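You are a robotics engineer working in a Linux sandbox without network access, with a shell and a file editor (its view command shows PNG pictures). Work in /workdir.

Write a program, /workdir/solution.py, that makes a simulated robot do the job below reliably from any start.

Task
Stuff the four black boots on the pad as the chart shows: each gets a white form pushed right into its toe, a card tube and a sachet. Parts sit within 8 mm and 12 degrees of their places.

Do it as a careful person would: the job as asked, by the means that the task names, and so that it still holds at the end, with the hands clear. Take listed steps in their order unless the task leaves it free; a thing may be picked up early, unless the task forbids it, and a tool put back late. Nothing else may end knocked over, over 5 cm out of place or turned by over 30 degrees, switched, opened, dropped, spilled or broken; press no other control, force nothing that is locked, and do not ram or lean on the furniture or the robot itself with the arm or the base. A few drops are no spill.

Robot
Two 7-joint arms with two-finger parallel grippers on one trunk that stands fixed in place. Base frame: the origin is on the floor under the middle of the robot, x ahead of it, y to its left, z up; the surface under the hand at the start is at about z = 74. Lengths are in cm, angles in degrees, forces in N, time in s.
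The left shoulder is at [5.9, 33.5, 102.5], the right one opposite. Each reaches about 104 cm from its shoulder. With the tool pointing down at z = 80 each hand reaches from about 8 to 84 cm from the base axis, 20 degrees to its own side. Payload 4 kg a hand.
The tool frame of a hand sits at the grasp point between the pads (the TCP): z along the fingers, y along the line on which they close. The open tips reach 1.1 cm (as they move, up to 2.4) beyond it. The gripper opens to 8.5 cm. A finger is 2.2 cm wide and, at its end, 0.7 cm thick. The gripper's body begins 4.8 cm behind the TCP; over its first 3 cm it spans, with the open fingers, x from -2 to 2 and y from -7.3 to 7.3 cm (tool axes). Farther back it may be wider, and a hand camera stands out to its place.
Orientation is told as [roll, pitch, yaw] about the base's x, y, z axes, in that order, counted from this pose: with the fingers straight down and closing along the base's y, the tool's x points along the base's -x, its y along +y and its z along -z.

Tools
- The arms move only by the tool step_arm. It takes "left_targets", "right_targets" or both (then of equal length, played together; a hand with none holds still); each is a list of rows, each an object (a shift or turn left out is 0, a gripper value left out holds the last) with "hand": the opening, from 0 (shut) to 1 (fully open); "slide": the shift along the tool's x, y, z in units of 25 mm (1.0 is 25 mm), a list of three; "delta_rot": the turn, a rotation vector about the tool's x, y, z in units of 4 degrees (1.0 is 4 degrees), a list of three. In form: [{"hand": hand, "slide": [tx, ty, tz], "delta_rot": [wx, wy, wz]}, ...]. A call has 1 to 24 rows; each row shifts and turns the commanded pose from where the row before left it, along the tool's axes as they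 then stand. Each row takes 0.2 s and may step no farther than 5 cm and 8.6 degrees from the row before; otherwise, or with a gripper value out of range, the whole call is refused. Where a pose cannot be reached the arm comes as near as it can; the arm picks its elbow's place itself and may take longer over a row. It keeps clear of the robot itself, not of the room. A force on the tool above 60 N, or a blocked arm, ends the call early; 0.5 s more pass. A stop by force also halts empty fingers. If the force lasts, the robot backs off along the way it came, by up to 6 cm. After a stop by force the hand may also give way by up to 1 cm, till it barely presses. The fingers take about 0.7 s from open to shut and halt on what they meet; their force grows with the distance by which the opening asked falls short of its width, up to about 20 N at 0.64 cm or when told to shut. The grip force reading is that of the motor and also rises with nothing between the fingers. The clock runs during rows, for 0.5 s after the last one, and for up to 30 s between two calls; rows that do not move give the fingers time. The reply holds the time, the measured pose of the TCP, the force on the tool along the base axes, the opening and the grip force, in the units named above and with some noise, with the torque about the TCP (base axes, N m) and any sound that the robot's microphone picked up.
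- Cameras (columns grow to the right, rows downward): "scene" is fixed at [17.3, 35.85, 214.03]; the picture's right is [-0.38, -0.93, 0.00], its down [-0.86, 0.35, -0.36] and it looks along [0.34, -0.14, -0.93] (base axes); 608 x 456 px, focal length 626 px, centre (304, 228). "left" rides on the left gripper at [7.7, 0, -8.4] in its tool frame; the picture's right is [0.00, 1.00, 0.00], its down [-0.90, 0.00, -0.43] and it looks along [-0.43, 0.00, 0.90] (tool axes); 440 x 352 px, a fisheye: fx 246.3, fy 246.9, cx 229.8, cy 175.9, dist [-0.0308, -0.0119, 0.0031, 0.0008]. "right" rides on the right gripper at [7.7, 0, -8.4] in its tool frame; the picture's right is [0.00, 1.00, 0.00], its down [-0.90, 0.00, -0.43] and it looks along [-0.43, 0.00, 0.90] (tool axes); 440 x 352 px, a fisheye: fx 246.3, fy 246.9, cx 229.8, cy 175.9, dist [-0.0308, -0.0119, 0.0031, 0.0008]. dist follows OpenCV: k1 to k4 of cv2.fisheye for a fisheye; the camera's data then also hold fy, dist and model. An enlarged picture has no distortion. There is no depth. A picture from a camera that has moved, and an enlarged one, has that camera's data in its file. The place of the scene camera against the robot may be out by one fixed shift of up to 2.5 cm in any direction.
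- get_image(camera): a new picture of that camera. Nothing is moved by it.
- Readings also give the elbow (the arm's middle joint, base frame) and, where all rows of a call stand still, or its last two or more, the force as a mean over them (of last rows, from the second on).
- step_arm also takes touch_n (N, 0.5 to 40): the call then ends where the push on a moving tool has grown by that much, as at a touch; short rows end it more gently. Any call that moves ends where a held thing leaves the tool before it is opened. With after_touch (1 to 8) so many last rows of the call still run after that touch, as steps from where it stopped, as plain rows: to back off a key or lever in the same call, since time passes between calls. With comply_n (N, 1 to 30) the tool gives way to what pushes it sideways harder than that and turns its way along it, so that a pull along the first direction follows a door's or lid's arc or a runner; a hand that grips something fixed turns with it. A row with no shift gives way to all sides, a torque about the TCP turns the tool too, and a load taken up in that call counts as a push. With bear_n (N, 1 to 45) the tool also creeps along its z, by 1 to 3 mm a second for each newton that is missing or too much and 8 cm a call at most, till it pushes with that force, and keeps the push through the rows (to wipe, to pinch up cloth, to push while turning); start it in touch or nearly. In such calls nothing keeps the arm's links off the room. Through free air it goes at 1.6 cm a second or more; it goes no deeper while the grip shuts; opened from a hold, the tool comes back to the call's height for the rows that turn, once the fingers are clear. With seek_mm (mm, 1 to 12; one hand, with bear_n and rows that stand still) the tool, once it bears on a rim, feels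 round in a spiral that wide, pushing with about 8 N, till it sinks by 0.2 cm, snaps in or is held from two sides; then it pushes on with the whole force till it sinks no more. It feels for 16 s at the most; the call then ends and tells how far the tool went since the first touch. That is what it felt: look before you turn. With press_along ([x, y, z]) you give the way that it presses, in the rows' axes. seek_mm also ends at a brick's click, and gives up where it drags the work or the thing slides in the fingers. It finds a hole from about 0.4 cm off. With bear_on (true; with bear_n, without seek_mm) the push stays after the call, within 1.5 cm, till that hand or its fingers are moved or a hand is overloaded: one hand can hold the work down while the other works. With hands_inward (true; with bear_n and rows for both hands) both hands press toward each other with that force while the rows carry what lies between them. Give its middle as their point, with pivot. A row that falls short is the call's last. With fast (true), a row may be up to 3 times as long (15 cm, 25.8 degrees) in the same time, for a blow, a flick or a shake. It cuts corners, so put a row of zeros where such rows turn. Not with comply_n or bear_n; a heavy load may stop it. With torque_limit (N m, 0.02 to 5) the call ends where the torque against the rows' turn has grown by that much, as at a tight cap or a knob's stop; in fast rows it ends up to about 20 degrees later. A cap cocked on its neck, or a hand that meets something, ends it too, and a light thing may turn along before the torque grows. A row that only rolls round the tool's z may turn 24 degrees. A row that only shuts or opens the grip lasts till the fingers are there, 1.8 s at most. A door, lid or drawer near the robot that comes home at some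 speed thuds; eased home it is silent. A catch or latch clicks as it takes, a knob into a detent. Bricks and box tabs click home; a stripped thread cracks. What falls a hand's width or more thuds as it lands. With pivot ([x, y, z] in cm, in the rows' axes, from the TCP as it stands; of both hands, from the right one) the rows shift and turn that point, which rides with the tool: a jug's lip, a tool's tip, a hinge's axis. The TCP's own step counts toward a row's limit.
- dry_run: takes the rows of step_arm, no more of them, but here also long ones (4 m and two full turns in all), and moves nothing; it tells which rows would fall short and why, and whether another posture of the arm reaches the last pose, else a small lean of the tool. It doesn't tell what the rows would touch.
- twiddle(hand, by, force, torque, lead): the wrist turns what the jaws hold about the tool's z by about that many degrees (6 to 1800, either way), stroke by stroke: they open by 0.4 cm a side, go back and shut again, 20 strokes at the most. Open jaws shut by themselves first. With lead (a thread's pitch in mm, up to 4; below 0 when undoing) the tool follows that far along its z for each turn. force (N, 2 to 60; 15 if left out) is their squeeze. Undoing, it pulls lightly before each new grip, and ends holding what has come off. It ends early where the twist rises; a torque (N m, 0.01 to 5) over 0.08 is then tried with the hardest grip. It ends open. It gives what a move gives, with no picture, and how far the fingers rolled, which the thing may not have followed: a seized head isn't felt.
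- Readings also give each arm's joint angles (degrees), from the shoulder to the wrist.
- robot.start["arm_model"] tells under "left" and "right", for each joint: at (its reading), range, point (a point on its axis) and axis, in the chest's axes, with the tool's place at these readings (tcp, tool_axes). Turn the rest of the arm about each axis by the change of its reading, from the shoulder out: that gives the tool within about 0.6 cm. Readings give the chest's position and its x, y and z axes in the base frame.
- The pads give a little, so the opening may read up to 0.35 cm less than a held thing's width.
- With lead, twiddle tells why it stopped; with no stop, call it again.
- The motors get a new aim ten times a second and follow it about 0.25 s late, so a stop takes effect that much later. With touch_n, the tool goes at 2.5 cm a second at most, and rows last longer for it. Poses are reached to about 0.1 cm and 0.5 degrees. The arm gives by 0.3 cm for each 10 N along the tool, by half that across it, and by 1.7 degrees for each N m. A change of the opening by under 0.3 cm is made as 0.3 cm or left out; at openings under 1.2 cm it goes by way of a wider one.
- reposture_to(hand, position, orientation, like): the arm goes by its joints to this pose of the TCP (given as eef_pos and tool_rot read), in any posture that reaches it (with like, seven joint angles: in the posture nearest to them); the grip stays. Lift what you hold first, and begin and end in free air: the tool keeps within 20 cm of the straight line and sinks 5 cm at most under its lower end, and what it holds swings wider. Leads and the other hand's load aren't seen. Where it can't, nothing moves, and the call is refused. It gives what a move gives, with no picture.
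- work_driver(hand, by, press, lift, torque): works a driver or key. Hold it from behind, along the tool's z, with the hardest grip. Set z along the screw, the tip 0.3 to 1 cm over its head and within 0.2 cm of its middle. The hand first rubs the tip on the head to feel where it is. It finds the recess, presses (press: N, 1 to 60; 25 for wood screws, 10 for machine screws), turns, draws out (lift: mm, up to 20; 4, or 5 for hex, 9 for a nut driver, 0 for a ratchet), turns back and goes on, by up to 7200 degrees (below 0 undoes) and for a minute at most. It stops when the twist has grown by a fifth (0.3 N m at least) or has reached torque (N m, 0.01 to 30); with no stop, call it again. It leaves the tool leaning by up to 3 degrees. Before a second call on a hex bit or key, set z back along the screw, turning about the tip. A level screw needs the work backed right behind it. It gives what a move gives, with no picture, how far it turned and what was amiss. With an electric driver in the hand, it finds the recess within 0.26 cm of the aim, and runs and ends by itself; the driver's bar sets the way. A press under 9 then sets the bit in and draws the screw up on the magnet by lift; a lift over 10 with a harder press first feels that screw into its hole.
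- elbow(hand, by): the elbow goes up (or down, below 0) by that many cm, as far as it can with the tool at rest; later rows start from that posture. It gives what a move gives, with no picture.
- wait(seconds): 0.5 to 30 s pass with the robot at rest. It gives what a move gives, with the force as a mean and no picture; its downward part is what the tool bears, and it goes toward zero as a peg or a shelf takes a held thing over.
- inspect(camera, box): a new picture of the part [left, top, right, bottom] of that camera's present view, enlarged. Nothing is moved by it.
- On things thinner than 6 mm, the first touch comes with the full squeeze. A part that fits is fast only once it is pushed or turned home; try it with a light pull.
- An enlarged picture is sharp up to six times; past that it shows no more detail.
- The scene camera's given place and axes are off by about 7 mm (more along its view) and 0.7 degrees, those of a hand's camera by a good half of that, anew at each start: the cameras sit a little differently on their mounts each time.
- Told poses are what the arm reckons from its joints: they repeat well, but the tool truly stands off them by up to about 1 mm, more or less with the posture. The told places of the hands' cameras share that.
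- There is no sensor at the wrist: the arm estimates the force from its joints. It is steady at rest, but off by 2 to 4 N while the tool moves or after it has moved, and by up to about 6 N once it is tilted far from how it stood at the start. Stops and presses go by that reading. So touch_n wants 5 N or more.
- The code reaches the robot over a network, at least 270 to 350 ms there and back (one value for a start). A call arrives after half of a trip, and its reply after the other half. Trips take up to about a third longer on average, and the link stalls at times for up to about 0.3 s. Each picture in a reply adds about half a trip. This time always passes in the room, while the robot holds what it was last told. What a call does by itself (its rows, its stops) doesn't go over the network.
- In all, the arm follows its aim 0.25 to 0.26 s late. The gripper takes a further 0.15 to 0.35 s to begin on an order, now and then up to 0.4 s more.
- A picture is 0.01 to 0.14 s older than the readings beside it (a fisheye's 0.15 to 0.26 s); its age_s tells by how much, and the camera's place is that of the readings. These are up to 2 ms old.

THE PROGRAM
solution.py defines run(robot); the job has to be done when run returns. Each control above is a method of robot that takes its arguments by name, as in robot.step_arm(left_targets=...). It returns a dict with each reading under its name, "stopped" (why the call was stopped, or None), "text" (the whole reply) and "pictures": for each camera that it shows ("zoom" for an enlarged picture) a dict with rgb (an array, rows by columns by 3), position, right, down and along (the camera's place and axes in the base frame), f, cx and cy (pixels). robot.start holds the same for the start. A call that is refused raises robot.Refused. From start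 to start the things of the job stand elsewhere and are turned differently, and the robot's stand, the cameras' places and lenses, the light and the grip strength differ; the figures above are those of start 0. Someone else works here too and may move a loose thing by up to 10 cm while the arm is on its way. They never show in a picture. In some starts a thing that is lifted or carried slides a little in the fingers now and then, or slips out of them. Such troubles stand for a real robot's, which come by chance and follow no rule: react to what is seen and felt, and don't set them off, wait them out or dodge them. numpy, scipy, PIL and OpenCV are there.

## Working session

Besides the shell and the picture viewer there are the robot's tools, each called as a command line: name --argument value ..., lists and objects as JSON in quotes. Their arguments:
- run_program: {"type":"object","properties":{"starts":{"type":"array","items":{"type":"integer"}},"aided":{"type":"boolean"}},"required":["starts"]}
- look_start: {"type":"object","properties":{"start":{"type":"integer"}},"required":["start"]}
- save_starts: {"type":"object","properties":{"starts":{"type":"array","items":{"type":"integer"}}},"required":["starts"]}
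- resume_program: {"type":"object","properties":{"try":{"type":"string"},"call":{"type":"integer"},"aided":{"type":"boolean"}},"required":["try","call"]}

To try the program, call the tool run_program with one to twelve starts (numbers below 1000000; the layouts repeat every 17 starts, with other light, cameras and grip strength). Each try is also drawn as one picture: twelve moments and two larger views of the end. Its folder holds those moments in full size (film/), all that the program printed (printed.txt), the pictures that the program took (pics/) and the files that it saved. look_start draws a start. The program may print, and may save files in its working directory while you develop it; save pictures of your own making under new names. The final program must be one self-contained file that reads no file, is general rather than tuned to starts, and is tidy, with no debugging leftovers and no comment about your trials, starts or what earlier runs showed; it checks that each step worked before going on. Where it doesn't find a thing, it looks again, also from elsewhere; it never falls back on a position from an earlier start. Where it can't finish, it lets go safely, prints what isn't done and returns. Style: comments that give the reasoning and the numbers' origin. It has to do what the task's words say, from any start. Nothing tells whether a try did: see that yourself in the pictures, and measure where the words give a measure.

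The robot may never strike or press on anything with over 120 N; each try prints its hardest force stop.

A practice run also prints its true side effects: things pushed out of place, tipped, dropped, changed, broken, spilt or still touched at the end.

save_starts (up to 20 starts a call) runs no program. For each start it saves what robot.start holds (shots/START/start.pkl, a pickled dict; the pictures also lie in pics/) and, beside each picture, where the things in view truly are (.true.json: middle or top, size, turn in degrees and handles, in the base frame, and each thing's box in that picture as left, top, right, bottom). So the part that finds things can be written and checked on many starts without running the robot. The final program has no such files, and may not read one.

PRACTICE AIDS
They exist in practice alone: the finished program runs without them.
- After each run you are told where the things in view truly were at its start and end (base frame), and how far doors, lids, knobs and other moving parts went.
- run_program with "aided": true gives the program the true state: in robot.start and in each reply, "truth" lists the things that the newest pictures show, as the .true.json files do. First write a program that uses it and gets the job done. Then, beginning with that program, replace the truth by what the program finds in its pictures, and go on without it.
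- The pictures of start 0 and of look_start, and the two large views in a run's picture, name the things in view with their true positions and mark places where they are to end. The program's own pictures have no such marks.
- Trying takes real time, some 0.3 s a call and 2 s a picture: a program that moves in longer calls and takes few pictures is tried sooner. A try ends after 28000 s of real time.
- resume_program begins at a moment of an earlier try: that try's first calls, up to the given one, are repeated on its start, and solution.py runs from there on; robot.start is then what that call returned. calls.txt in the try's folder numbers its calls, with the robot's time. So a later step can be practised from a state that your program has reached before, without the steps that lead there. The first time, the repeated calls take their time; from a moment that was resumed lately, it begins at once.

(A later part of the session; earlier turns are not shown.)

run_program --starts '[123,124,125,126,127,128,129,130,131,132,133,134]'

```text
start 123: the program ran to its end; ended at 834 s after 403 calls; force stops 0; side effects: none; picture: runs/068_start123/film.png
truly, at the start (base frame, cm): marked boot pad middle [48.4, 22.3, 74.2], turned -89.0 degrees; left black boot middle [48.1, 40.4, 84.2], turned 1.0 degrees; right black boot middle [48.3, 29.3, 84.2], turned 1.0 degrees; left black boot middle [48.4, 15.2, 84.2], turned 1.0 degrees; right black boot middle [48.6, 4.1, 84.2], turned 1.0 degrees; white shoe form middle [34.6, 53.0, 78.9], turned 3.0 degrees; card tube middle [51.8, -14.0, 82.0], turned -74.0 degrees; silica gel sachet middle [29.6, -11.7, 77.1], turned -78.0 degrees; white shoe form middle [36.8, 63.8, 78.9], turned -9.0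 degrees; card tube middle [54.9, -26.0, 82.0], turned 41.0 degrees; silica gel sachet middle [31.0, -18.8, 77.1], turned -78.0 degrees; white shoe form middle [55.4, 53.1, 78.9], turned -2.0 degrees; card tube middle [60.2, -8.5, 82.0], turned 77.0 degrees; silica gel sachet middle [34.4, -10.7, 77.1], turned -78.0 degrees; white shoe form middle [67.6, 63.1, 78.9], turned -1.0 degrees; card tube middle [73.5, -14.4, 82.0], turned -43.0 degrees
truly, at the end (base frame, cm): marked boot pad middle [48.5, 22.2, 74.2], turned -89.0 degrees; left black boot middle [48.1, 40.4, 84.2], turned 1.0 degrees; right black boot middle [48.3, 29.3, 84.2], turned 1.0 degrees; left black boot middle [48.5, 15.2, 84.2], turned 1.0 degrees; right black boot middle [48.6, 4.1, 84.2], turned 1.0 degrees; white shoe form middle [52.0, 40.5, 81.4], turned 1.0 degrees; card tube middle [40.1, 29.0, 85.7], turned -73.0 degrees; silica gel sachet middle [40.7, 4.0, 80.3], turned -179.0 degrees; white shoe form middle [52.2, 29.4, 81.4], turned 1.0 degrees; card tube middle [40.4, 15.3, 85.7], turned 57.0 degrees; white shoe form middle [52.4, 15.3, 81.4], turned 0.0 degrees; card tube middle [40.1, 40.4, 85.7], turned 76.0 degrees; white shoe form middle [52.4, 4.1, 81.4], turned 1.0 degrees; card tube middle [40.3, 3.9, 85.7], turned -43.0 degrees; left sole middle [47.4, -55.9, 76.7], turned 0.0 degrees; link plate middle [35.2, 81.6, 77.2], turned 0.0 degrees
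Done: each boot has its form, tube and sachet.

start 124: the program ran to its end; ended at 940 s after 451 calls; force stops 0; side effects: none; picture: runs/068_start124/film.png
truly, at the start (base frame, cm): marked boot pad middle [57.2, 11.8, 74.2], turned -92.0 degrees; left black boot middle [57.8, 30.0, 84.2], turned -2.0 degrees; right black boot middle [57.4, 18.9, 84.2], turned -2.0 degrees; left black boot middle [56.9, 4.8, 84.2], turned -2.0 degrees; right black boot middle [56.5, -6.3, 84.2], turned -2.0 degrees; white shoe form middle [46.9, 43.0, 78.9], turned 3.0 degrees; card tube middle [80.6, -16.3, 82.0], turned -4.0 degrees; silica gel sachet middle [50.1, -19.1, 77.1], turned -90.0 degrees; white shoe form middle [46.2, 57.1, 78.9], turned 3.0 degrees; card tube middle [61.9, -38.5, 82.0], turned 13.0 degrees; silica gel sachet middle [50.2, -26.3, 77.1], turned -90.0 degrees; white shoe form middle [66.2, 44.4, 78.9], turned 0.0 degrees; card tube middle [82.5, -28.1, 82.0], turned -163.0 degrees; silica gel sachet middle [55.1, -19.0, 77.1], turned -90.0 degrees; white shoe form middle [67.5, 55.0, 78.9], turned -3.0 degrees; card tube middle [64.0, -23.1, 82.0], turned -104.0 degrees
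truly, at the end (base frame, cm): marked boot pad middle [57.2, 11.9, 74.2], turned -92.0 degrees; left black boot middle [57.8, 30.0, 84.2], turned -2.0 degrees; right black boot middle [57.4, 18.9, 84.2], turned -2.0 degrees; left black boot middle [57.0, 5.0, 84.2], turned -3.0 degrees; right black boot middle [56.5, -6.3, 84.2], turned -2.0 degrees; white shoe form middle [60.7, 4.8, 81.4], turned -2.0 degrees; card tube middle [49.4, 19.0, 85.7], turned 9.0 degrees; silica gel sachet middle [48.9, -5.9, 80.3], turned -1.0 degrees; card tube middle [49.0, 5.5, 85.7], turned 12.0 degrees; card tube middle [48.5, -6.0, 85.7], turned 165.0 degrees; white shoe form middle [60.5, -6.4, 81.4], turned 0.0 degrees; card tube middle [49.7, 30.5, 85.7], turned -106.0 degrees; link plate middle [45.2, 71.6, 77.2], turned 0.0 degrees; link pin middle [44.5, 76.7, 77.4], turned -90.0 degrees; size plug middle [52.7, 71.8, 76.3], turned -90.0 degrees; thumb screw middle [52.7, 81.0, 77.4], turned -90.0 degrees
Trouble: the form slipped out.
Done: each boot has its form, tube and sachet.

start 125: the program ran to its end; ended at 866 s after 409 calls; force stops 0; side effects: none; picture: runs/068_start125/film.png
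truly, at the start (base frame, cm): marked boot pad middle [53.6, 16.7, 74.2], turned -89.0 degrees; left black boot middle [53.1, 34.9, 84.2], turned 1.0 degrees; right black boot middle [53.4, 23.8, 84.2], turned 1.0 degrees; left black boot middle [53.7, 9.7, 84.2], turned 1.0 degrees; right black boot middle [54.0, -1.4, 84.2], turned 1.0 degrees; white shoe form middle [40.1, 48.2, 78.9], turned 3.0 degrees; card tube middle [55.3, -17.4, 82.0], turned 152.0 degrees; silica gel sachet middle [37.0, -14.5, 77.1], turned -100.0 degrees; white shoe form middle [41.2, 59.7, 78.9], turned -2.0 degrees; card tube middle [47.7, -31.9, 82.0], turned -139.0 degrees; silica gel sachet middle [35.8, -21.6, 77.1], turned -100.0 degrees; white shoe form middle [62.3, 48.9, 78.9], turned 3.0 degrees; card tube middle [67.2, -13.8, 82.0], turned 19.0 degrees; silica gel sachet middle [41.9, -15.3, 77.1], turned -100.0 degrees; white shoe form middle [66.9, 59.1, 78.9], turned 10.0 degrees; card tube middle [66.0, -29.5, 82.0], turned -71.0 degrees
truly, at the end (base frame, cm): marked boot pad middle [53.7, 16.8, 74.2], turned -89.0 degrees; left black boot middle [53.1, 34.9, 84.2], turned 1.0 degrees; right black boot middle [53.4, 23.8, 84.2], turned 1.0 degrees; left black boot middle [53.7, 9.9, 84.2], turned 1.0 degrees; right black boot middle [54.0, -1.4, 84.2], turned 1.0 degrees; white shoe form middle [57.0, 35.0, 81.4], turned 2.0 degrees; card tube middle [45.0, 34.8, 85.7], turned -163.0 degrees; silica gel sachet middle [46.5, -1.7, 80.3], turned -176.0 degrees; white shoe form middle [57.2, 23.7, 81.4], turned 2.0 degrees; card tube middle [45.8, 9.8, 85.7], turned -137.0 degrees; white shoe form middle [57.6, 10.0, 81.4], turned 0.0 degrees; card tube middle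 [45.4, 23.5, 85.7], turned 20.0 degrees; white shoe form middle [57.8, -1.4, 81.4], turned 2.0 degrees; card tube middle [46.1, -1.6, 85.7], turned -70.0 degrees; link plate middle [40.2, 76.6, 77.2], turned 0.0 degrees; left sole middle [52.4, -60.9, 76.7], turned 0.0 degrees
Done: each boot has its form, tube and sachet.

start 126: the program ran to its end; ended at 794 s after 405 calls; force stops 0; side effects: none; picture: runs/068_start126/film.png
truly, at the start (base frame, cm): marked boot pad middle [59.5, 17.1, 74.2], turned -90.0 degrees; left black boot middle [59.3, 35.3, 84.2], turned 0.0 degrees; right black boot middle [59.4, 24.1, 84.2], turned 0.0 degrees; left black boot middle [59.5, 10.1, 84.2], turned 0.0 degrees; right black boot middle [59.6, -1.1, 84.2], turned 0.0 degrees; white shoe form middle [51.3, 48.3, 78.9], turned 1.0 degrees; card tube middle [72.6, -15.3, 82.0], turned -163.0 degrees; silica gel sachet middle [48.0, -18.3, 77.1], turned -76.0 degrees; white shoe form middle [52.1, 58.5, 78.9], turned -7.0 degrees; card tube middle [63.0, -28.2, 82.0], turned -94.0 degrees; silica gel sachet middle [49.8, -25.2, 77.1], turned -76.0 degrees; white shoe form middle [71.7, 47.2, 78.9], turned 0.0 degrees; card tube middle [83.2, -11.9, 82.0], turned 82.0 degrees; silica gel sachet middle [52.8, -17.0, 77.1], turned -76.0 degrees; white shoe form middle [72.8, 61.0, 78.9], turned 6.0 degrees; card tube middle [82.4, -20.7, 82.0], turned -158.0 degrees
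truly, at the end (base frame, cm): marked boot pad middle [59.6, 17.1, 74.2], turned -90.0 degrees; left black boot middle [59.3, 35.3, 84.2], turned 0.0 degrees; right black boot middle [59.4, 24.1, 84.2], turned 0.0 degrees; left black boot middle [59.5, 10.1, 84.2], turned 0.0 degrees; right black boot middle [59.6, -1.1, 84.2], turned 0.0 degrees; card tube middle [51.1, 35.5, 85.7], turned -163.0 degrees; silica gel sachet middle [51.9, -1.2, 80.3], turned -179.0 degrees; card tube middle [51.4, 23.9, 85.7], turned -49.0 degrees; white shoe form middle [63.6, 10.0, 81.4], turned 0.0 degrees; card tube middle [51.6, 10.3, 85.7], turned 7.0 degrees; white shoe form middle [63.5, -1.1, 81.4], turned 1.0 degrees; card tube middle [51.5, -1.2, 85.7], turned 172.0 degrees; link plate middle [50.2, 76.6, 77.2], turned 0.0 degrees; link pin middle [49.5, 81.6, 77.4], turned -90.0 degrees; size plug middle [57.7, 76.8, 76.3], turned -90.0 degrees; link pin middle [49.5, 86.2, 77.4], turned -90.0 degrees
Done: each boot has its form, tube and sachet.

start 127: the program ran to its end; ended at 822 s after 402 calls; force stops 0; side effects: none; picture: runs/068_start127/film.png
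truly, at the start (base frame, cm): marked boot pad middle [57.2, 21.5, 74.2], turned -90.0 degrees; left black boot middle [57.1, 39.7, 84.2], turned 0.0 degrees; right black boot middle [57.1, 28.5, 84.2], turned 0.0 degrees; left black boot middle [57.1, 14.5, 84.2], turned 0.0 degrees; right black boot middle [57.1, 3.3, 84.2], turned 0.0 degrees; white shoe form middle [45.7, 51.8, 78.9], turned -1.0 degrees; card tube middle [60.9, -11.5, 82.0], turned -163.0 degrees; silica gel sachet middle [42.1, -15.9, 77.1], turned -85.0 degrees; white shoe form middle [45.4, 63.5, 78.9], turned -16.0 degrees; card tube middle [60.2, -24.5, 82.0], turned -81.0 degrees; silica gel sachet middle [42.7, -23.1, 77.1], turned -85.0 degrees; white shoe form middle [67.6, 53.9, 78.9], turned 2.0 degrees; card tube middle [85.5, -3.2, 82.0], turned -133.0 degrees; silica gel sachet middle [47.1, -15.5, 77.1], turned -85.0 degrees; white shoe form middle [64.0, 64.3, 78.9], turned -4.0 degrees; card tube middle [78.4, -19.4, 82.0], turned -69.0 degrees
truly, at the end (base frame, cm): marked boot pad middle [57.2, 21.5, 74.2], turned -90.0 degrees; left black boot middle [57.1, 39.7, 84.2], turned 0.0 degrees; right black boot middle [57.1, 28.5, 84.2], turned 0.0 degrees; left black boot middle [57.1, 14.5, 84.2], turned 0.0 degrees; right black boot middle [57.2, 3.5, 84.2], turned -1.0 degrees; white shoe form middle [60.9, 28.4, 81.4], turned 1.0 degrees; card tube middle [49.2, 39.8, 85.7], turned -118.0 degrees; silica gel sachet middle [49.4, 3.6, 80.3], turned 179.0 degrees; white shoe form middle [61.0, 39.8, 81.4], turned -1.0 degrees; card tube middle [49.3, 28.6, 85.7], turned -96.0 degrees; white shoe form middle [60.9, 14.7, 81.4], turned -1.0 degrees; card tube middle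 [49.1, 3.6, 85.7], turned -164.0 degrees; white shoe form middle [61.1, 3.4, 81.4], turned 0.0 degrees; card tube middle [49.3, 14.5, 85.7], turned -40.0 degrees; link plate middle [45.2, 81.6, 77.2], turned 0.0 degrees; left sole middle [57.5, -55.9, 76.7], turned 0.0 degrees
Done: each boot has its form, tube and sachet.

start 128: the program ran to its end; ended at 796 s after 405 calls; force stops 0; side effects: none; picture: runs/068_start128/film.png
truly, at the start (base frame, cm): marked boot pad middle [53.9, 21.8, 74.2], turned -87.0 degrees; left black boot middle [52.9, 39.9, 84.2], turned 3.0 degrees; right black boot middle [53.5, 28.8, 84.2], turned 3.0 degrees; left black boot middle [54.1, 14.8, 84.2], turned 3.0 degrees; right black boot middle [54.6, 3.6, 84.2], turned 3.0 degrees; white shoe form middle [46.7, 53.0, 78.9], turned -1.0 degrees; card tube middle [66.6, -11.9, 82.0], turned -79.0 degrees; silica gel sachet middle [42.0, -13.1, 77.1], turned -60.0 degrees; white shoe form middle [46.1, 67.1, 78.9], turned 2.0 degrees; card tube middle [63.4, -23.3, 82.0], turned 99.0 degrees; silica gel sachet middle [45.5, -19.3, 77.1], turned -60.0 degrees; white shoe form middle [68.4, 53.7, 78.9], turned 1.0 degrees; card tube middle [77.6, -4.5, 82.0], turned 178.0 degrees; silica gel sachet middle [46.3, -10.6, 77.1], turned -60.0 degrees; white shoe form middle [66.4, 68.1, 78.9], turned 24.0 degrees; card tube middle [81.2, -13.4, 82.0], turned -50.0 degrees
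truly, at the end (base frame, cm): marked boot pad middle [53.9, 21.8, 74.2], turned -87.0 degrees; left black boot middle [53.0, 39.9, 84.2], turned 3.0 degrees; right black boot middle [53.5, 28.8, 84.2], turned 3.0 degrees; left black boot middle [54.1, 14.8, 84.2], turned 3.0 degrees; right black boot middle [54.7, 3.6, 84.2], turned 2.0 degrees; card tube middle [44.9, 39.8, 85.7], turned -92.0 degrees; card tube middle [46.1, 14.6, 85.7], turned 102.0 degrees; white shoe form middle [58.5, 3.8, 81.4], turned 3.0 degrees; card tube middle [45.4, 28.4, 85.7], turned 166.0 degrees; silica gel sachet middle [46.4, 3.2, 80.3], turned -178.0 degrees; white shoe form middle [58.1, 14.8, 81.4], turned 2.0 degrees; card tube middle [46.4, 3.2, 85.7], turned -77.0 degrees; link plate middle [45.2, 81.6, 77.2], turned 0.0 degrees; left sole middle [57.4, -55.9, 76.7], turned 0.0 degrees; size plug middle [52.7, 81.8, 76.3], turned -90.0 degrees
Done: each boot has its form, tube and sachet.

start 129: the program ran to its end; ended at 852 s after 404 calls; force stops 0; side effects: none; picture: runs/068_start129/film.png
truly, at the start (base frame, cm): marked boot pad middle [47.2, 26.5, 74.2], turned -90.0 degrees; left black boot middle [47.1, 44.7, 84.2], turned 0.0 degrees; right black boot middle [47.1, 33.5, 84.2], turned 0.0 degrees; left black boot middle [47.1, 19.5, 84.2], turned 0.0 degrees; right black boot middle [47.1, 8.3, 84.2], turned 0.0 degrees; white shoe form middle [36.6, 58.4, 78.9], turned 1.0 degrees; card tube middle [48.9, -6.9, 82.0], turned 105.0 degrees; silica gel sachet middle [35.0, -9.9, 77.1], turned -100.0 degrees; white shoe form middle [37.5, 69.4, 78.9], turned 4.0 degrees; card tube middle [46.7, -27.0, 82.0], turned 95.0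 degrees; silica gel sachet middle [33.8, -17.0, 77.1], turned -100.0 degrees; white shoe form middle [57.8, 58.8, 78.9], turned -3.0 degrees; card tube middle [66.5, -4.1, 82.0], turned 151.0 degrees; silica gel sachet middle [39.9, -10.8, 77.1], turned -100.0 degrees; white shoe form middle [57.0, 70.1, 78.9], turned -18.0 degrees; card tube middle [56.9, -16.1, 82.0], turned 41.0 degrees
truly, at the end (base frame, cm): marked boot pad middle [47.2, 26.5, 74.2], turned -90.0 degrees; left black boot middle [47.1, 44.7, 84.2], turned 0.0 degrees; right black boot middle [47.1, 33.6, 84.2], turned 0.0 degrees; left black boot middle [47.1, 19.5, 84.2], turned 0.0 degrees; right black boot middle [47.1, 8.4, 84.2], turned 0.0 degrees; white shoe form middle [50.9, 44.7, 81.4], turned 1.0 degrees; card tube middle [39.1, 44.9, 85.7], turned 105.0 degrees; silica gel sachet middle [39.5, 8.5, 80.3], turned -178.0 degrees; white shoe form middle [51.1, 33.5, 81.4], turned 1.0 degrees; card tube middle [39.1, 8.5, 85.7], turned 79.0 degrees; white shoe form middle [51.0, 19.5, 81.4], turned 0.0 degrees; card tube middle [39.2, 33.5, 85.7], turned 121.0 degrees; white shoe form middle [51.1, 8.4, 81.4], turned 1.0 degrees; card tube middle [39.4, 19.5, 85.7], turned 85.0 degrees; left sole middle [47.5, -50.9, 76.7], turned 0.0 degrees
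Done: each boot has its form, tube and sachet.

start 130: the program ran to its end; ended at 896 s after 451 calls; force stops 0; side effects: none; picture: runs/068_start130/film.png
truly, at the start (base frame, cm): marked boot pad middle [55.0, 16.5, 74.2], turned -90.0 degrees; left black boot middle [54.9, 34.7, 84.2], turned 0.0 degrees; right black boot middle [54.9, 23.6, 84.2], turned 0.0 degrees; left black boot middle [54.9, 9.5, 84.2], turned 0.0 degrees; right black boot middle [54.9, -1.6, 84.2], turned 0.0 degrees; white shoe form middle [42.1, 48.4, 78.9], turned -3.0 degrees; card tube middle [54.2, -19.6, 82.0], turned -83.0 degrees; silica gel sachet middle [40.5, -16.7, 77.1], turned -101.0 degrees; white shoe form middle [41.5, 59.6, 78.9], turned -7.0 degrees; card tube middle [63.0, -21.1, 82.0], turned -173.0 degrees; silica gel sachet middle [39.1, -23.8, 77.1], turned -101.0 degrees; white shoe form middle [62.5, 47.0, 78.9], turned -4.0 degrees; card tube middle [62.8, -12.4, 82.0], turned -137.0 degrees; silica gel sachet middle [45.4, -17.7, 77.1], turned -101.0 degrees; white shoe form middle [62.7, 58.4, 78.9], turned -5.0 degrees; card tube middle [62.2, -36.2, 82.0], turned -24.0 degrees
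truly, at the end (base frame, cm): marked boot pad middle [55.0, 16.5, 74.2], turned -90.0 degrees; left black boot middle [55.0, 34.7, 84.2], turned 0.0 degrees; right black boot middle [54.9, 23.6, 84.2], turned 0.0 degrees; left black boot middle [54.9, 9.6, 84.2], turned -1.0 degrees; right black boot middle [54.9, -1.7, 84.2], turned 0.0 degrees; white shoe form middle [58.8, 23.5, 81.4], turned 1.0 degrees; card tube middle [46.8, 23.6, 85.7], turned -110.0 degrees; silica gel sachet middle [46.8, -1.6, 80.3], turned 174.0 degrees; white shoe form middle [58.8, 34.7, 81.4], turned 0.0 degrees; card tube middle [47.0, 9.9, 85.7], turned 164.0 degrees; white shoe form middle [58.8, 9.7, 81.4], turned -2.0 degrees; card tube middle [47.0, 34.7, 85.7], turned -137.0 degrees; white shoe form middle [58.8, -1.5, 81.4], turned 1.0 degrees; card tube middle [46.7, -1.7, 85.7], turned -23.0 degrees; link plate middle [40.2, 76.6, 77.2], turned 0.0 degrees; left sole middle [52.4, -60.9, 76.7], turned 0.0 degrees
Trouble: the tube slipped out.
Done: each boot has its form, tube and sachet.

start 131: the program ran to its end; ended at 825 s after 407 calls; force stops 0; side effects: none; picture: runs/068_start131/film.png
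truly, at the start (base frame, cm): marked boot pad middle [46.1, 12.3, 74.2], turned -90.0 degrees; left black boot middle [46.0, 30.5, 84.2], turned 0.0 degrees; right black boot middle [46.0, 19.3, 84.2], turned 0.0 degrees; left black boot middle [46.0, 5.3, 84.2], turned 0.0 degrees; right black boot middle [46.1, -5.9, 84.2], turned 0.0 degrees; white shoe form middle [37.4, 42.6, 78.9], turned 1.0 degrees; card tube middle [58.8, -21.5, 82.0], turned -115.0 degrees; silica gel sachet middle [35.0, -19.7, 77.1], turned -99.0 degrees; white shoe form middle [35.8, 54.9, 78.9], turned -16.0 degrees; card tube middle [48.9, -27.8, 82.0], turned -29.0 degrees; silica gel sachet middle [33.8, -26.8, 77.1], turned -99.0 degrees; white shoe form middle [55.4, 43.0, 78.9], turned 3.0 degrees; card tube middle [74.2, -15.1, 82.0], turned 80.0 degrees; silica gel sachet middle [39.9, -20.5, 77.1], turned -99.0 degrees; white shoe form middle [60.1, 55.6, 78.9], turned -8.0 degrees; card tube middle [55.2, -37.5, 82.0], turned -30.0 degrees
truly, at the end (base frame, cm): marked boot pad middle [46.1, 12.3, 74.2], turned -90.0 degrees; left black boot middle [46.0, 30.5, 84.2], turned 0.0 degrees; right black boot middle [46.0, 19.3, 84.2], turned 0.0 degrees; left black boot middle [46.1, 5.3, 84.2], turned 0.0 degrees; right black boot middle [46.1, -5.7, 84.2], turned -1.0 degrees; white shoe form middle [50.1, -5.6, 81.4], turned -1.0 degrees; card tube middle [38.0, 30.6, 85.7], turned -116.0 degrees; silica gel sachet middle [38.5, -5.7, 80.3], turned -180.0 degrees; card tube middle [38.1, 19.4, 85.7], turned -29.0 degrees; card tube middle [38.2, 5.4, 85.7], turned 65.0 degrees; white shoe form middle [49.9, 5.4, 81.4], turned -1.0 degrees; card tube middle [38.2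, -5.6, 85.7], turned -31.0 degrees; link plate middle [35.2, 71.6, 77.2], turned 0.0 degrees; left sole middle [47.4, -65.9, 76.7], turned 0.0 degrees; thumb screw middle [42.7, 81.0, 77.4], turned -90.0 degrees; right sole middle [47.4, -54.1, 76.7], turned 0.0 degrees
Done: each boot has its form, tube and sachet.

start 132: the program ran to its end; ended at 1017 s after 502 calls; force stops 0; side effects: none; picture: runs/068_start132/film.png
truly, at the start (base frame, cm): marked boot pad middle [62.7, 20.4, 74.2], turned -96.0 degrees; left black boot middle [64.4, 38.5, 84.2], turned -6.0 degrees; right black boot middle [63.3, 27.4, 84.2], turned -6.0 degrees; left black boot middle [61.9, 13.4, 84.2], turned -6.0 degrees; right black boot middle [60.9, 2.3, 84.2], turned -6.0 degrees; white shoe form middle [51.0, 52.6, 78.9], turned 2.0 degrees; card tube middle [64.7, -13.0, 82.0], turned 173.0 degrees; silica gel sachet middle [48.4, -13.1, 77.1], turned -85.0 degrees; white shoe form middle [50.4, 61.8, 78.9], turned -2.0 degrees; card tube middle [61.6, -32.4, 82.0], turned -7.0 degrees; silica gel sachet middle [49.0, -20.3, 77.1], turned -85.0 degrees; white shoe form middle [71.7, 53.3, 78.9], turned -8.0 degrees; card tube middle [83.6, -12.8, 82.0], turned -150.0 degrees; silica gel sachet middle [53.4, -12.7, 77.1], turned -85.0 degrees; white shoe form middle [68.9, 68.4, 78.9], turned 33.0 degrees; card tube middle [78.8, -26.8, 82.0], turned 1.0 degrees
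truly, at the end (base frame, cm): marked boot pad middle [62.8, 20.4, 74.2], turned -96.0 degrees; left black boot middle [64.3, 38.5, 84.2], turned -7.0 degrees; right black boot middle [63.3, 27.5, 84.2], turned -4.0 degrees; left black boot middle [62.1, 13.4, 84.2], turned -6.0 degrees; right black boot middle [60.9, 2.3, 84.2], turned -6.0 degrees; card tube middle [53.0, 2.7, 85.7], turned -140.0 degrees; silica gel sachet middle [53.4, 2.8, 80.3], turned 174.0 degrees; card tube middle [56.3, 39.6, 85.7], turned -22.0 degrees; white shoe form middle [64.9, 2.0, 81.4], turned -4.0 degrees; card tube middle [55.3, 28.1, 85.7], turned -125.0 degrees; white shoe form middle [65.9, 13.1, 81.4], turned -5.0 degrees; card tube middle [54.1, 14.1, 85.7], turned 29.0 degrees; link plate middle [50.2, 81.6, 77.2], turned 0.0 degrees
Trouble: the tube slipped out.
Not done: boot 1 from the left, its sachet leans.

start 133: the program ran to its end; ended at 906 s after 445 calls; force stops 0; side effects: none; picture: runs/068_start133/film.png
truly, at the start (base frame, cm): marked boot pad middle [48.7, 27.0, 74.2], turned -90.0 degrees; left black boot middle [48.6, 45.2, 84.2], turned 0.0 degrees; right black boot middle [48.6, 34.0, 84.2], turned 0.0 degrees; left black boot middle [48.7, 20.0, 84.2], turned 0.0 degrees; right black boot middle [48.7, 8.8, 84.2], turned 0.0 degrees; white shoe form middle [35.7, 57.8, 78.9], turned 0.0 degrees; card tube middle [51.5, -6.6, 82.0], turned -69.0 degrees; silica gel sachet middle [34.6, -4.1, 77.1], turned -95.0 degrees; white shoe form middle [35.9, 72.5, 78.9], turned 1.0 degrees; card tube middle [48.0, -21.9, 82.0], turned -1.0 degrees; silica gel sachet middle [34.0, -11.3, 77.1], turned -95.0 degrees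; white shoe form middle [56.3, 58.3, 78.9], turned -4.0 degrees; card tube middle [78.4, 1.9, 82.0], turned 159.0 degrees; silica gel sachet middle [39.6, -4.5, 77.1], turned -95.0 degrees; white shoe form middle [62.2, 70.6, 78.9], turned 9.0 degrees; card tube middle [65.3, -4.3, 82.0], turned -170.0 degrees
truly, at the end (base frame, cm): marked boot pad middle [48.8, 27.0, 74.2], turned -90.0 degrees; left black boot middle [48.6, 45.2, 84.2], turned 0.0 degrees; right black boot middle [48.7, 34.0, 84.2], turned 0.0 degrees; left black boot middle [48.7, 20.0, 84.2], turned 0.0 degrees; right black boot middle [48.7, 8.9, 84.2], turned 0.0 degrees; white shoe form middle [52.4, 45.3, 81.4], turned 0.0 degrees; card tube middle [40.4, 45.3, 85.7], turned -75.0 degrees; silica gel sachet middle [41.1, 9.0, 80.3], turned 180.0 degrees; white shoe form middle [52.5, 34.1, 81.4], turned 1.0 degrees; card tube middle [40.6, 20.1, 85.7], turned 15.0 degrees; white shoe form middle [52.5, 20.1, 81.4], turned 0.0 degrees; card tube middle [40.7, 8.8, 85.7], turned 134.0 degrees; white shoe form middle [52.6, 8.9, 81.4], turned 1.0 degrees; card tube middle [40.7, 33.9, 85.7], turned -155.0 degrees; left sole middle [47.4, -50.9, 76.7], turned 0.0 degrees
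Trouble: the tube slipped out.
Done: each boot has its form, tube and sachet.

start 134: the program ran to its end; ended at 877 s after 433 calls; force stops 0; side effects: none; picture: runs/068_start134/film.png
truly, at the start (base frame, cm): marked boot pad middle [51.0, 22.4, 74.2], turned -89.0 degrees; left black boot middle [50.7, 40.5, 84.2], turned 1.0 degrees; right black boot middle [50.9, 29.4, 84.2], turned 1.0 degrees; left black boot middle [51.0, 15.3, 84.2], turned 1.0 degrees; right black boot middle [51.2, 4.2, 84.2], turned 1.0 degrees; white shoe form middle [43.1, 52.8, 78.9], turned 1.0 degrees; card tube middle [58.7, -12.1, 82.0], turned -122.0 degrees; silica gel sachet middle [34.2, -7.9, 77.1], turned -92.0 degrees; white shoe form middle [40.4, 62.8, 78.9], turned 1.0 degrees; card tube middle [47.8, -24.2, 82.0], turned 28.0 degrees; silica gel sachet middle [34.0, -15.1, 77.1], turned -92.0 degrees; white shoe form middle [68.0, 53.3, 78.9], turned 2.0 degrees; card tube middle [71.8, -4.6, 82.0], turned -73.0 degrees; silica gel sachet middle [39.2, -8.0, 77.1], turned -92.0 degrees; white shoe form middle [61.2, 65.5, 78.9], turned -26.0 degrees; card tube middle [65.9, -28.6, 82.0], turned 87.0 degrees
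truly, at the end (base frame, cm): marked boot pad middle [51.1, 22.4, 74.2], turned -89.0 degrees; left black boot middle [50.8, 40.5, 84.2], turned 1.0 degrees; right black boot middle [50.9, 29.4, 84.2], turned 1.0 degrees; left black boot middle [51.1, 15.4, 84.2], turned 0.0 degrees; right black boot middle [51.2, 4.2, 84.2], turned 1.0 degrees; card tube middle [42.6, 40.5, 85.7], turned -105.0 degrees; silica gel sachet middle [43.5, 3.9, 80.3], turned -179.0 degrees; card tube middle [43.3, 15.4, 85.7], turned 88.0 degrees; white shoe form middle [55.0, 15.5, 81.4], turned -1.0 degrees; card tube middle [42.9, 29.3, 85.7], turned -87.0 degrees; white shoe form middle [55.2, 4.1, 81.4], turned 3.0 degrees; card tube middle [43.1, 4.0, 85.7], turned 85.0 degrees; link plate middle [40.2, 81.6, 77.2], turned 0.0 degrees; left sole middle [52.4, -55.9, 76.7], turned 0.0 degrees; size plug middle [47.7, 81.8, 76.3], turned -90.0 degrees
Done: each boot has its form, tube and sachet.
```

```bash
cd /workdir && cat zs.py; cat ps.py; cat lg.sh; ls runs/068_start132/pics | tail -40; grep -c . runs/068_start132/calls.txt; python zs.py '068*' 4
```

```text
"""dev: contact sheet of the last zoom pictures of unaided runs"""
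import glob,sys,cv2,numpy as np,ds
ims=[];lab=[]
n=int(sys.argv[2]) if len(sys.argv)>2 else 4
for d in sorted(glob.glob(f'/workdir/runs/{sys.argv[1]}')):
    Zs=sorted(glob.glob(d+'/pics/*zoom*.png'))
    for f in Zs[-n:]:
        im=cv2.imread(f)[...,::-1]; ims.append(im[70:370,70:370]); lab.append(d.split('start')[1]+' '+f.split('/')[-1][:3])
ds.sheet(ims,lab,cols=8,sc=float(sys.argv[3]) if len(sys.argv)>3 else 0.55,g=0.35)
"""dev: contact sheet of an unaided run's pictures: ps.py 045_start109 138,147 cols scale gamma"""
import glob,sys,cv2,ds
ims=[];lab=[]
for n in sys.argv[2].split(','):
    for f in sorted(glob.glob(f'/workdir/runs/{sys.argv[1]}/pics/{int(n):03d}_*.png')):
        ims.append(cv2.imread(f)[...,::-1]); lab.append(f.split('/')[-1][:-4])
a=sys.argv[3:]+[None]*3
ds.sheet(ims,lab,cols=int(a[0] or 3),sc=float(a[1] or 1),g=float(a[2] or 0.6))
#!/bin/bash
# lg.sh RUNDIR from to
awk -v a=$2 -v b=$3 '{n=substr($1,2)+0} n>=a && n<=b' runs/$1/log.txt | grep -v "\] boot 0\.\|tube_in\|refit boot\|would_reach\|\] tongue\|has_sachet\|reposture\|heard: thud\|\] hold" | sed 's/np.float64//g; s/  */ /g; s/\[ /[/g' | cut -c1-${4:-230}
454_left.json
454_left.png
461_left.json
461_left.png
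468_left.json
468_left.png
469_zoom.json
469_zoom.png
484_left.json
484_left.png
485_zoom.json
485_zoom.png
499_left.json
499_left.png
500_zoom.json
500_zoom.png
515_left.json
515_left.png
516_zoom.json
516_zoom.png
531_left.json
531_left.png
532_zoom.json
532_zoom.png
535_left.json
535_left.png
536_zoom.json
536_zoom.png
539_left.json
539_left.png
540_zoom.json
540_zoom.png
543_left.json
543_left.png
544_zoom.json
544_zoom.png
547_left.json
547_left.png
548_zoom.json
548_zoom.png
502
```

View /workdir/v/a.png

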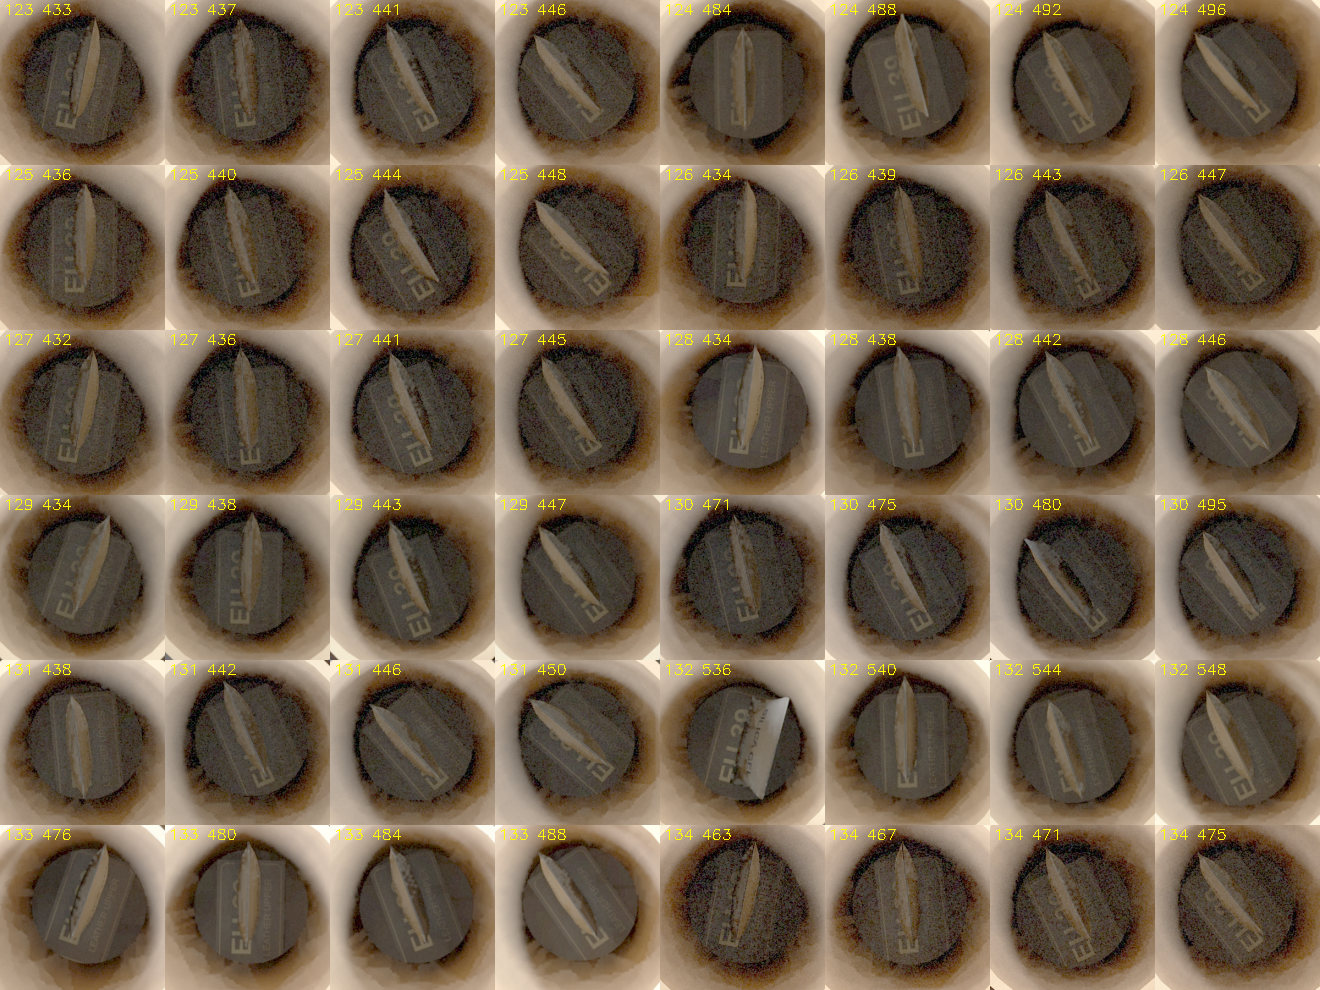

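```bash
cd /workdir && ls runs/068_start132/pics | grep zoom | grep png | tr '\n' ' '; python ps.py 068_start132 469,485,500,516,532,536 3 0.9 0.35; sed -n 395,440p runs/068_start132/calls.txt | cut -c1-200
```

```text
369_zoom.png 393_zoom.png 397_zoom.png 421_zoom.png 426_zoom.png 445_zoom.png 449_zoom.png 469_zoom.png 485_zoom.png 500_zoom.png 516_zoom.png 532_zoom.png 536_zoom.png 540_zoom.png 544_zoom.png 548_zoom.png 395 825.7 s step_arm
396 826.0 s dry_run
397 829.2 s step_arm
398 829.5 s get_image
399 830.4 s inspect
400 831.0 s dry_run
401 833.0 s step_arm
402 833.4 s get_image
403 834.3 s inspect
404 835.1 s dry_run
405 840.1 s step_arm
406 841.9 s step_arm
407 842.2 s get_image
408 843.8 s step_arm
409 847.0 s step_arm
410 848.6 s step_arm
411 850.4 s step_arm
412 850.7 s dry_run
413 856.3 s step_arm
414 856.6 s get_image
415 858.0 s step_arm
416 861.4 s step_arm
417 862.8 s step_arm
418 864.4 s step_arm
419 864.7 s dry_run
420 867.6 s step_arm
421 867.9 s get_image
422 868.7 s inspect
423 870.0 s dry_run
424 872.4 s step_arm
425 874.8 s step_arm
426 876.2 s step_arm
427 877.3 s step_arm
428 882.9 s step_arm
429 888.5 s step_arm
430 891.7 s step_arm
431 892.8 s step_arm
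432 894.2 s step_arm
433 895.8 s step_arm
434 896.1 s dry_run
435 898.5 s step_arm
436 898.9 s get_image
437 899.7 s inspect
438 901.3 s dry_run
439 903.7 s step_arm
440 906.1 s step_arm
```

View /workdir/v/a.png

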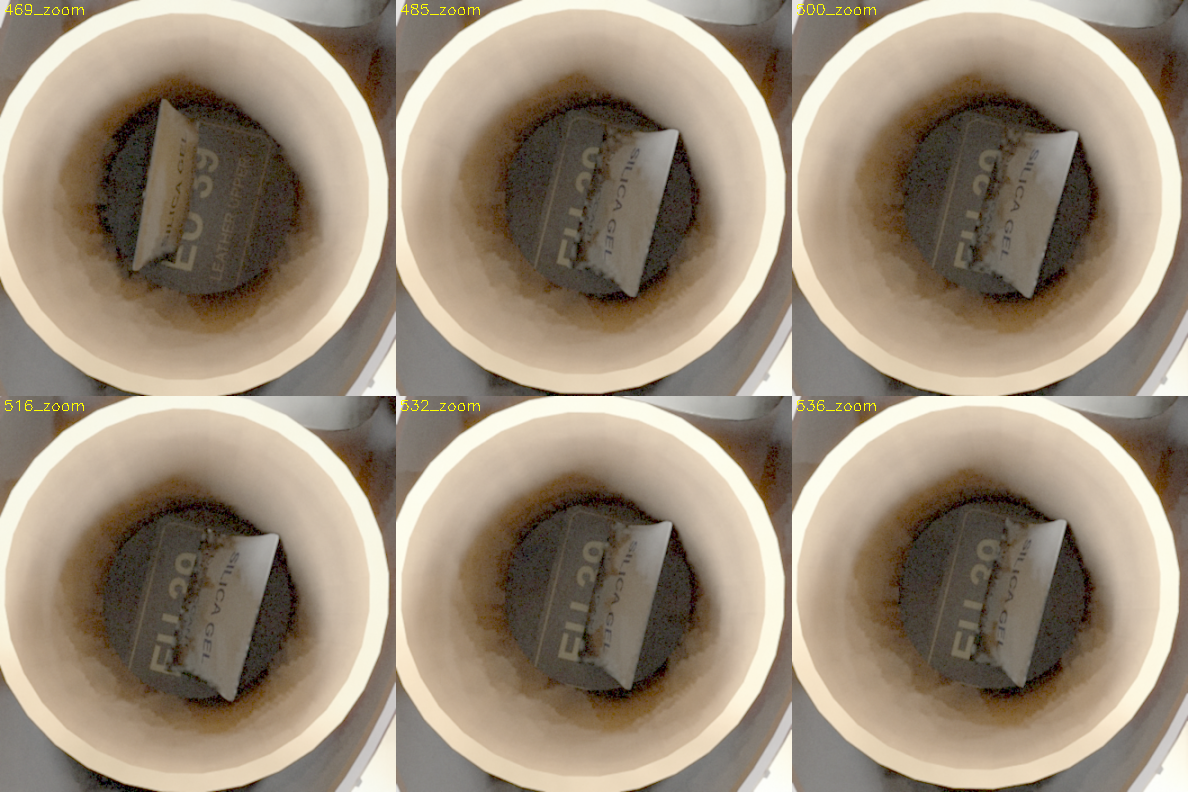

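```bash
cd /workdir && cat stub.py; cat inject.py; ls -lt *.py | head -30; cat exp3.py | head -80
```

```text
import sys; sys.path.insert(0,'/workdir')
from rec import drive
def run(robot): drive(robot)
"""dev: runs chosen steps and lets things fall during the carry"""
import sys; sys.path.insert(0,'/workdir')
import numpy as np
from rec import drive
def run_with(robot,kinds,steps,seed=0,budget=4,force=False):
    def go(job,r):
        import final as F
        rng=np.random.default_rng(seed+int(robot.start['pictures']['scene']['rgb'].astype(int).sum()))
        state=dict(left=budget,last=None)
        for arm in job.arms:
            def follow(way,gap=None,arm=arm,orig=arm.follow):
                th=arm.load
                if th and th.name in kinds and state['left'] and state['last']!=state.get('step') and sys._getframe(2).f_code.co_name.startswith('bring'):
                    state['left']-=1; state['last']=state.get('step')
                    poses=F.subdivide([arm.aim,*way[0]],4.6,8.2); k=int(rng.integers(0,len(poses)))
                    if k>20: arm.move(*poses[:k-20],step=4.6,angle=8.2); poses=poses[k-20:]; k=20
                    rows=arm.rows(poses[:k+3]); rows[k]['hand']=min(1,(arm.gap+1.5)/8.5)
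                    arm.note(r.step_arm(**{f'{arm.side}_targets':rows})); arm.aim=arm.pose; arm.stopped='the held thing left the tool'
                    print(f'[{r.n}] DROP',th.name,F.put(F.inv(job.pad),arm.pose[:3,3]).round())
                    return False
                return orig(way,gap)
            arm.follow=follow
        if force:
            plan0=job.plan; laid=[]
            def plan(things,grips,*a):
                if grips is F.TUBE_GRIPS and not any(t.upright for t in things) and not laid:
                    laid.append(1); print(f'[{r.n}] forced lay_out'); raise F.Lost('x')
                return plan0(things,grips,*a)
            job.plan=plan
        lay=job.lay_out
        def lay_out(tubes): print(f'[{r.n}] LAY_OUT',[F.put(F.inv(job.pad),t.centre).round() for t in tubes]); return lay(tubes)
        job.lay_out=lay_out
        if steps is None:
            orig=job.persist
            def persist(step,*b): state['step']=(step.__name__,*map(id,b)); return orig(step,*b)
            job.persist=persist
            return job.run()
        job.persist(job.take_stock)
        for name in steps:
            step=getattr(job,name+'_step'); failed=[]
            for b in job.boots[::-1 if name=='sachet' else 1]:
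                state['step']=(name,id(b))
                if not job.persist(step,b): failed.append(b)
            for b in failed:
                state['last']=state['step']
                if not job.persist(step,b): print(f'[{r.n}] FAILED',name,job.boots.index(b)+1)
        job.working.park()
    drive(robot,go)
-rw-r--r-- 1 agent agent 91061 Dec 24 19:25 solution.py
-rw-r--r-- 1 agent agent 91061 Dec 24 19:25 final.py
-rw-r--r-- 1 agent agent  2603 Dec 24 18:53 inject.py
-rw-r--r-- 1 agent agent  2384 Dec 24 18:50 t80.py
-rw-r--r-- 1 agent agent   646 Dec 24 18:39 t79.py
-rw-r--r-- 1 agent agent   657 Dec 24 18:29 t78.py
-rw-r--r-- 1 agent agent  1231 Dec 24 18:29 t77.py
-rw-r--r-- 1 agent agent   892 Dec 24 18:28 t76.py
-rw-r--r-- 1 agent agent  1337 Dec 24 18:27 t75.py
-rw-r--r-- 1 agent agent  1612 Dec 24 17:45 stub_moved.py
-rw-r--r-- 1 agent agent 88868 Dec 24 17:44 fallback4.py
-rw-r--r-- 1 agent agent  1611 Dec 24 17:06 t74.py
-rw-r--r-- 1 agent agent 88172 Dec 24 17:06 final_064.py
-rw-r--r-- 1 agent agent  2047 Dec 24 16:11 scan.py
-rw-r--r-- 1 agent agent  2195 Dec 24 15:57 t73.py
-rw-r--r-- 1 agent agent  1395 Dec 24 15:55 t72.py
-rw-r--r-- 1 agent agent   814 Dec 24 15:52 t71.py
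-rw-r--r-- 1 agent agent  1450 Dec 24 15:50 t70.py
-rw-r--r-- 1 agent agent  1502 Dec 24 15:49 t69.py
-rw-r--r-- 1 agent agent  1065 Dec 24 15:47 t68.py
-rw-r--r-- 1 agent agent   988 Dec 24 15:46 t67.py
-rw-r--r-- 1 agent agent  1153 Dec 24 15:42 mkforms.py
-rw-r--r-- 1 agent agent  1411 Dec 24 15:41 t66.py
-rw-r--r-- 1 agent agent 87085 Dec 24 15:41 fallback3.py
-rw-r--r-- 1 agent agent   498 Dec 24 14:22 t65.py
-rw-r--r-- 1 agent agent   900 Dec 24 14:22 t64.py
-rw-r--r-- 1 agent agent  4948 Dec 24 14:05 exp2.py
-rw-r--r-- 1 agent agent  2753 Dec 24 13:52 exp3.py
-rw-r--r-- 1 agent agent  9563 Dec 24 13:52 ed2.py
-rw-r--r-- 1 agent agent   207 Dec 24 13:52 edlib.py
"""dev: forms let go early on their way in"""
from final import *
import final as F
def early_bring(self, boot, r, s):
    arm, way = self.left, [boot.form_at(*station) for station in WAY_IN]
    def merit(form, grip):
        M = form.pose @ grip.pose
        poses = [M @ shift(z=-back) for back in (0, 3, 6, 10)] + [up(4, M), up(11, M)]
        inside = arm.slack([F @ grip.pose for F in way[1:]]).min()
        return min(self.merit(arm, poses, grip.opening, self.columns(form), 1.5), inside, 4) - self.dislike(arm, grip) - form.centre[0] / 50
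    _, form, grip = max([(merit(form, grip), form, grip) for form in self.known(Form) for grip in TONGUE_GRIPS], key=first)
    form.grip = grip
    self.approach(self.use(arm), form, lambda M: M @ shift(z=-10), form)
    self.take(arm, form, 6)
    self.carry(arm, arm.travel(arm.within_reach(way[0] @ grip.pose), then=[F @ grip.pose for F in way[1:]]))
    self.check_hold(arm, boot, (0.15, 0, 0, 0, 5, 0), 0)
    way = [F @ inv(form.in_hand) for F in way]
    k=int(s); goals=way[1:k+1]+[blend(way[k],way[k+1],s-k)]
    arm.move(*goals, step=0.8, angle=3)
    arm.let_go(); r.say('LETGO',round(s,1))
    arm.move(arm.aim @ shift(z=-3), up(3, arm.aim @ shift(z=-6)), step=0.8)
def state(r,boot):
    f=min([t for t in r.truth if 'form' in t['name']],key=lambda t:norm(boot.centre-t['centre']))
    r.say('STATE',put(inv(boot.pose),f['centre']),'yaw',round(f['yaw']-heading(boot.pose)),'tilt',f['tilt'],f['foot_top_z'])
def early(job,r):
    rng=np.random.default_rng(int(abs(r.start['left_eef_pos'][0])*100))
    job.take_stock()
    for boot,s in zip(job.boots,rng.permutation([rng.uniform(0,1.5),rng.uniform(1.5,5),rng.uniform(5,7.3),rng.uniform(7.3,9)])):
        try:
            early_bring(job,boot,r,s)
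            v=job.inspect(boot,[job.left]); boot.tongue(v); state(r,boot)
        except Trouble as e: r.say('FAILED',e); job.recover()

def early2(job,r):
    rng=np.random.default_rng(int(abs(r.start['left_eef_pos'][0])*100))
    f0=Boot.stuck_form
    def f1(b,views):
        form=f0(b,views); f=min([t for t in r.truth if 'form' in t['name']],key=lambda t:norm(b.centre-t['centre']))
        r.say('STUCK',f'{form.score:.2f}','true',f['tilt'],'est',round(acos(form.pose[2,2])),'err',put(inv(b.pose),put(form.pose,(0,0,4.9)))-put(inv(b.pose),f['centre']),'top',round(put(form.pose,FORM[0])[:,2].max()-f['foot_top_z'][1],1)); return form
    Boot.stuck_form=f1
    job.take_stock()
    for boot,s in zip(job.boots,rng.permutation([rng.uniform(0,1.5),rng.uniform(1.5,5),rng.uniform(5,7.3),rng.uniform(7.3,9)])):
        try: early_bring(job,boot,r,s)
        except Trouble as e: r.say('FAILED',e); job.recover()
        ok=job.persist(job.form_step,boot); r.say('RESULT',ok); state(r,boot)
```

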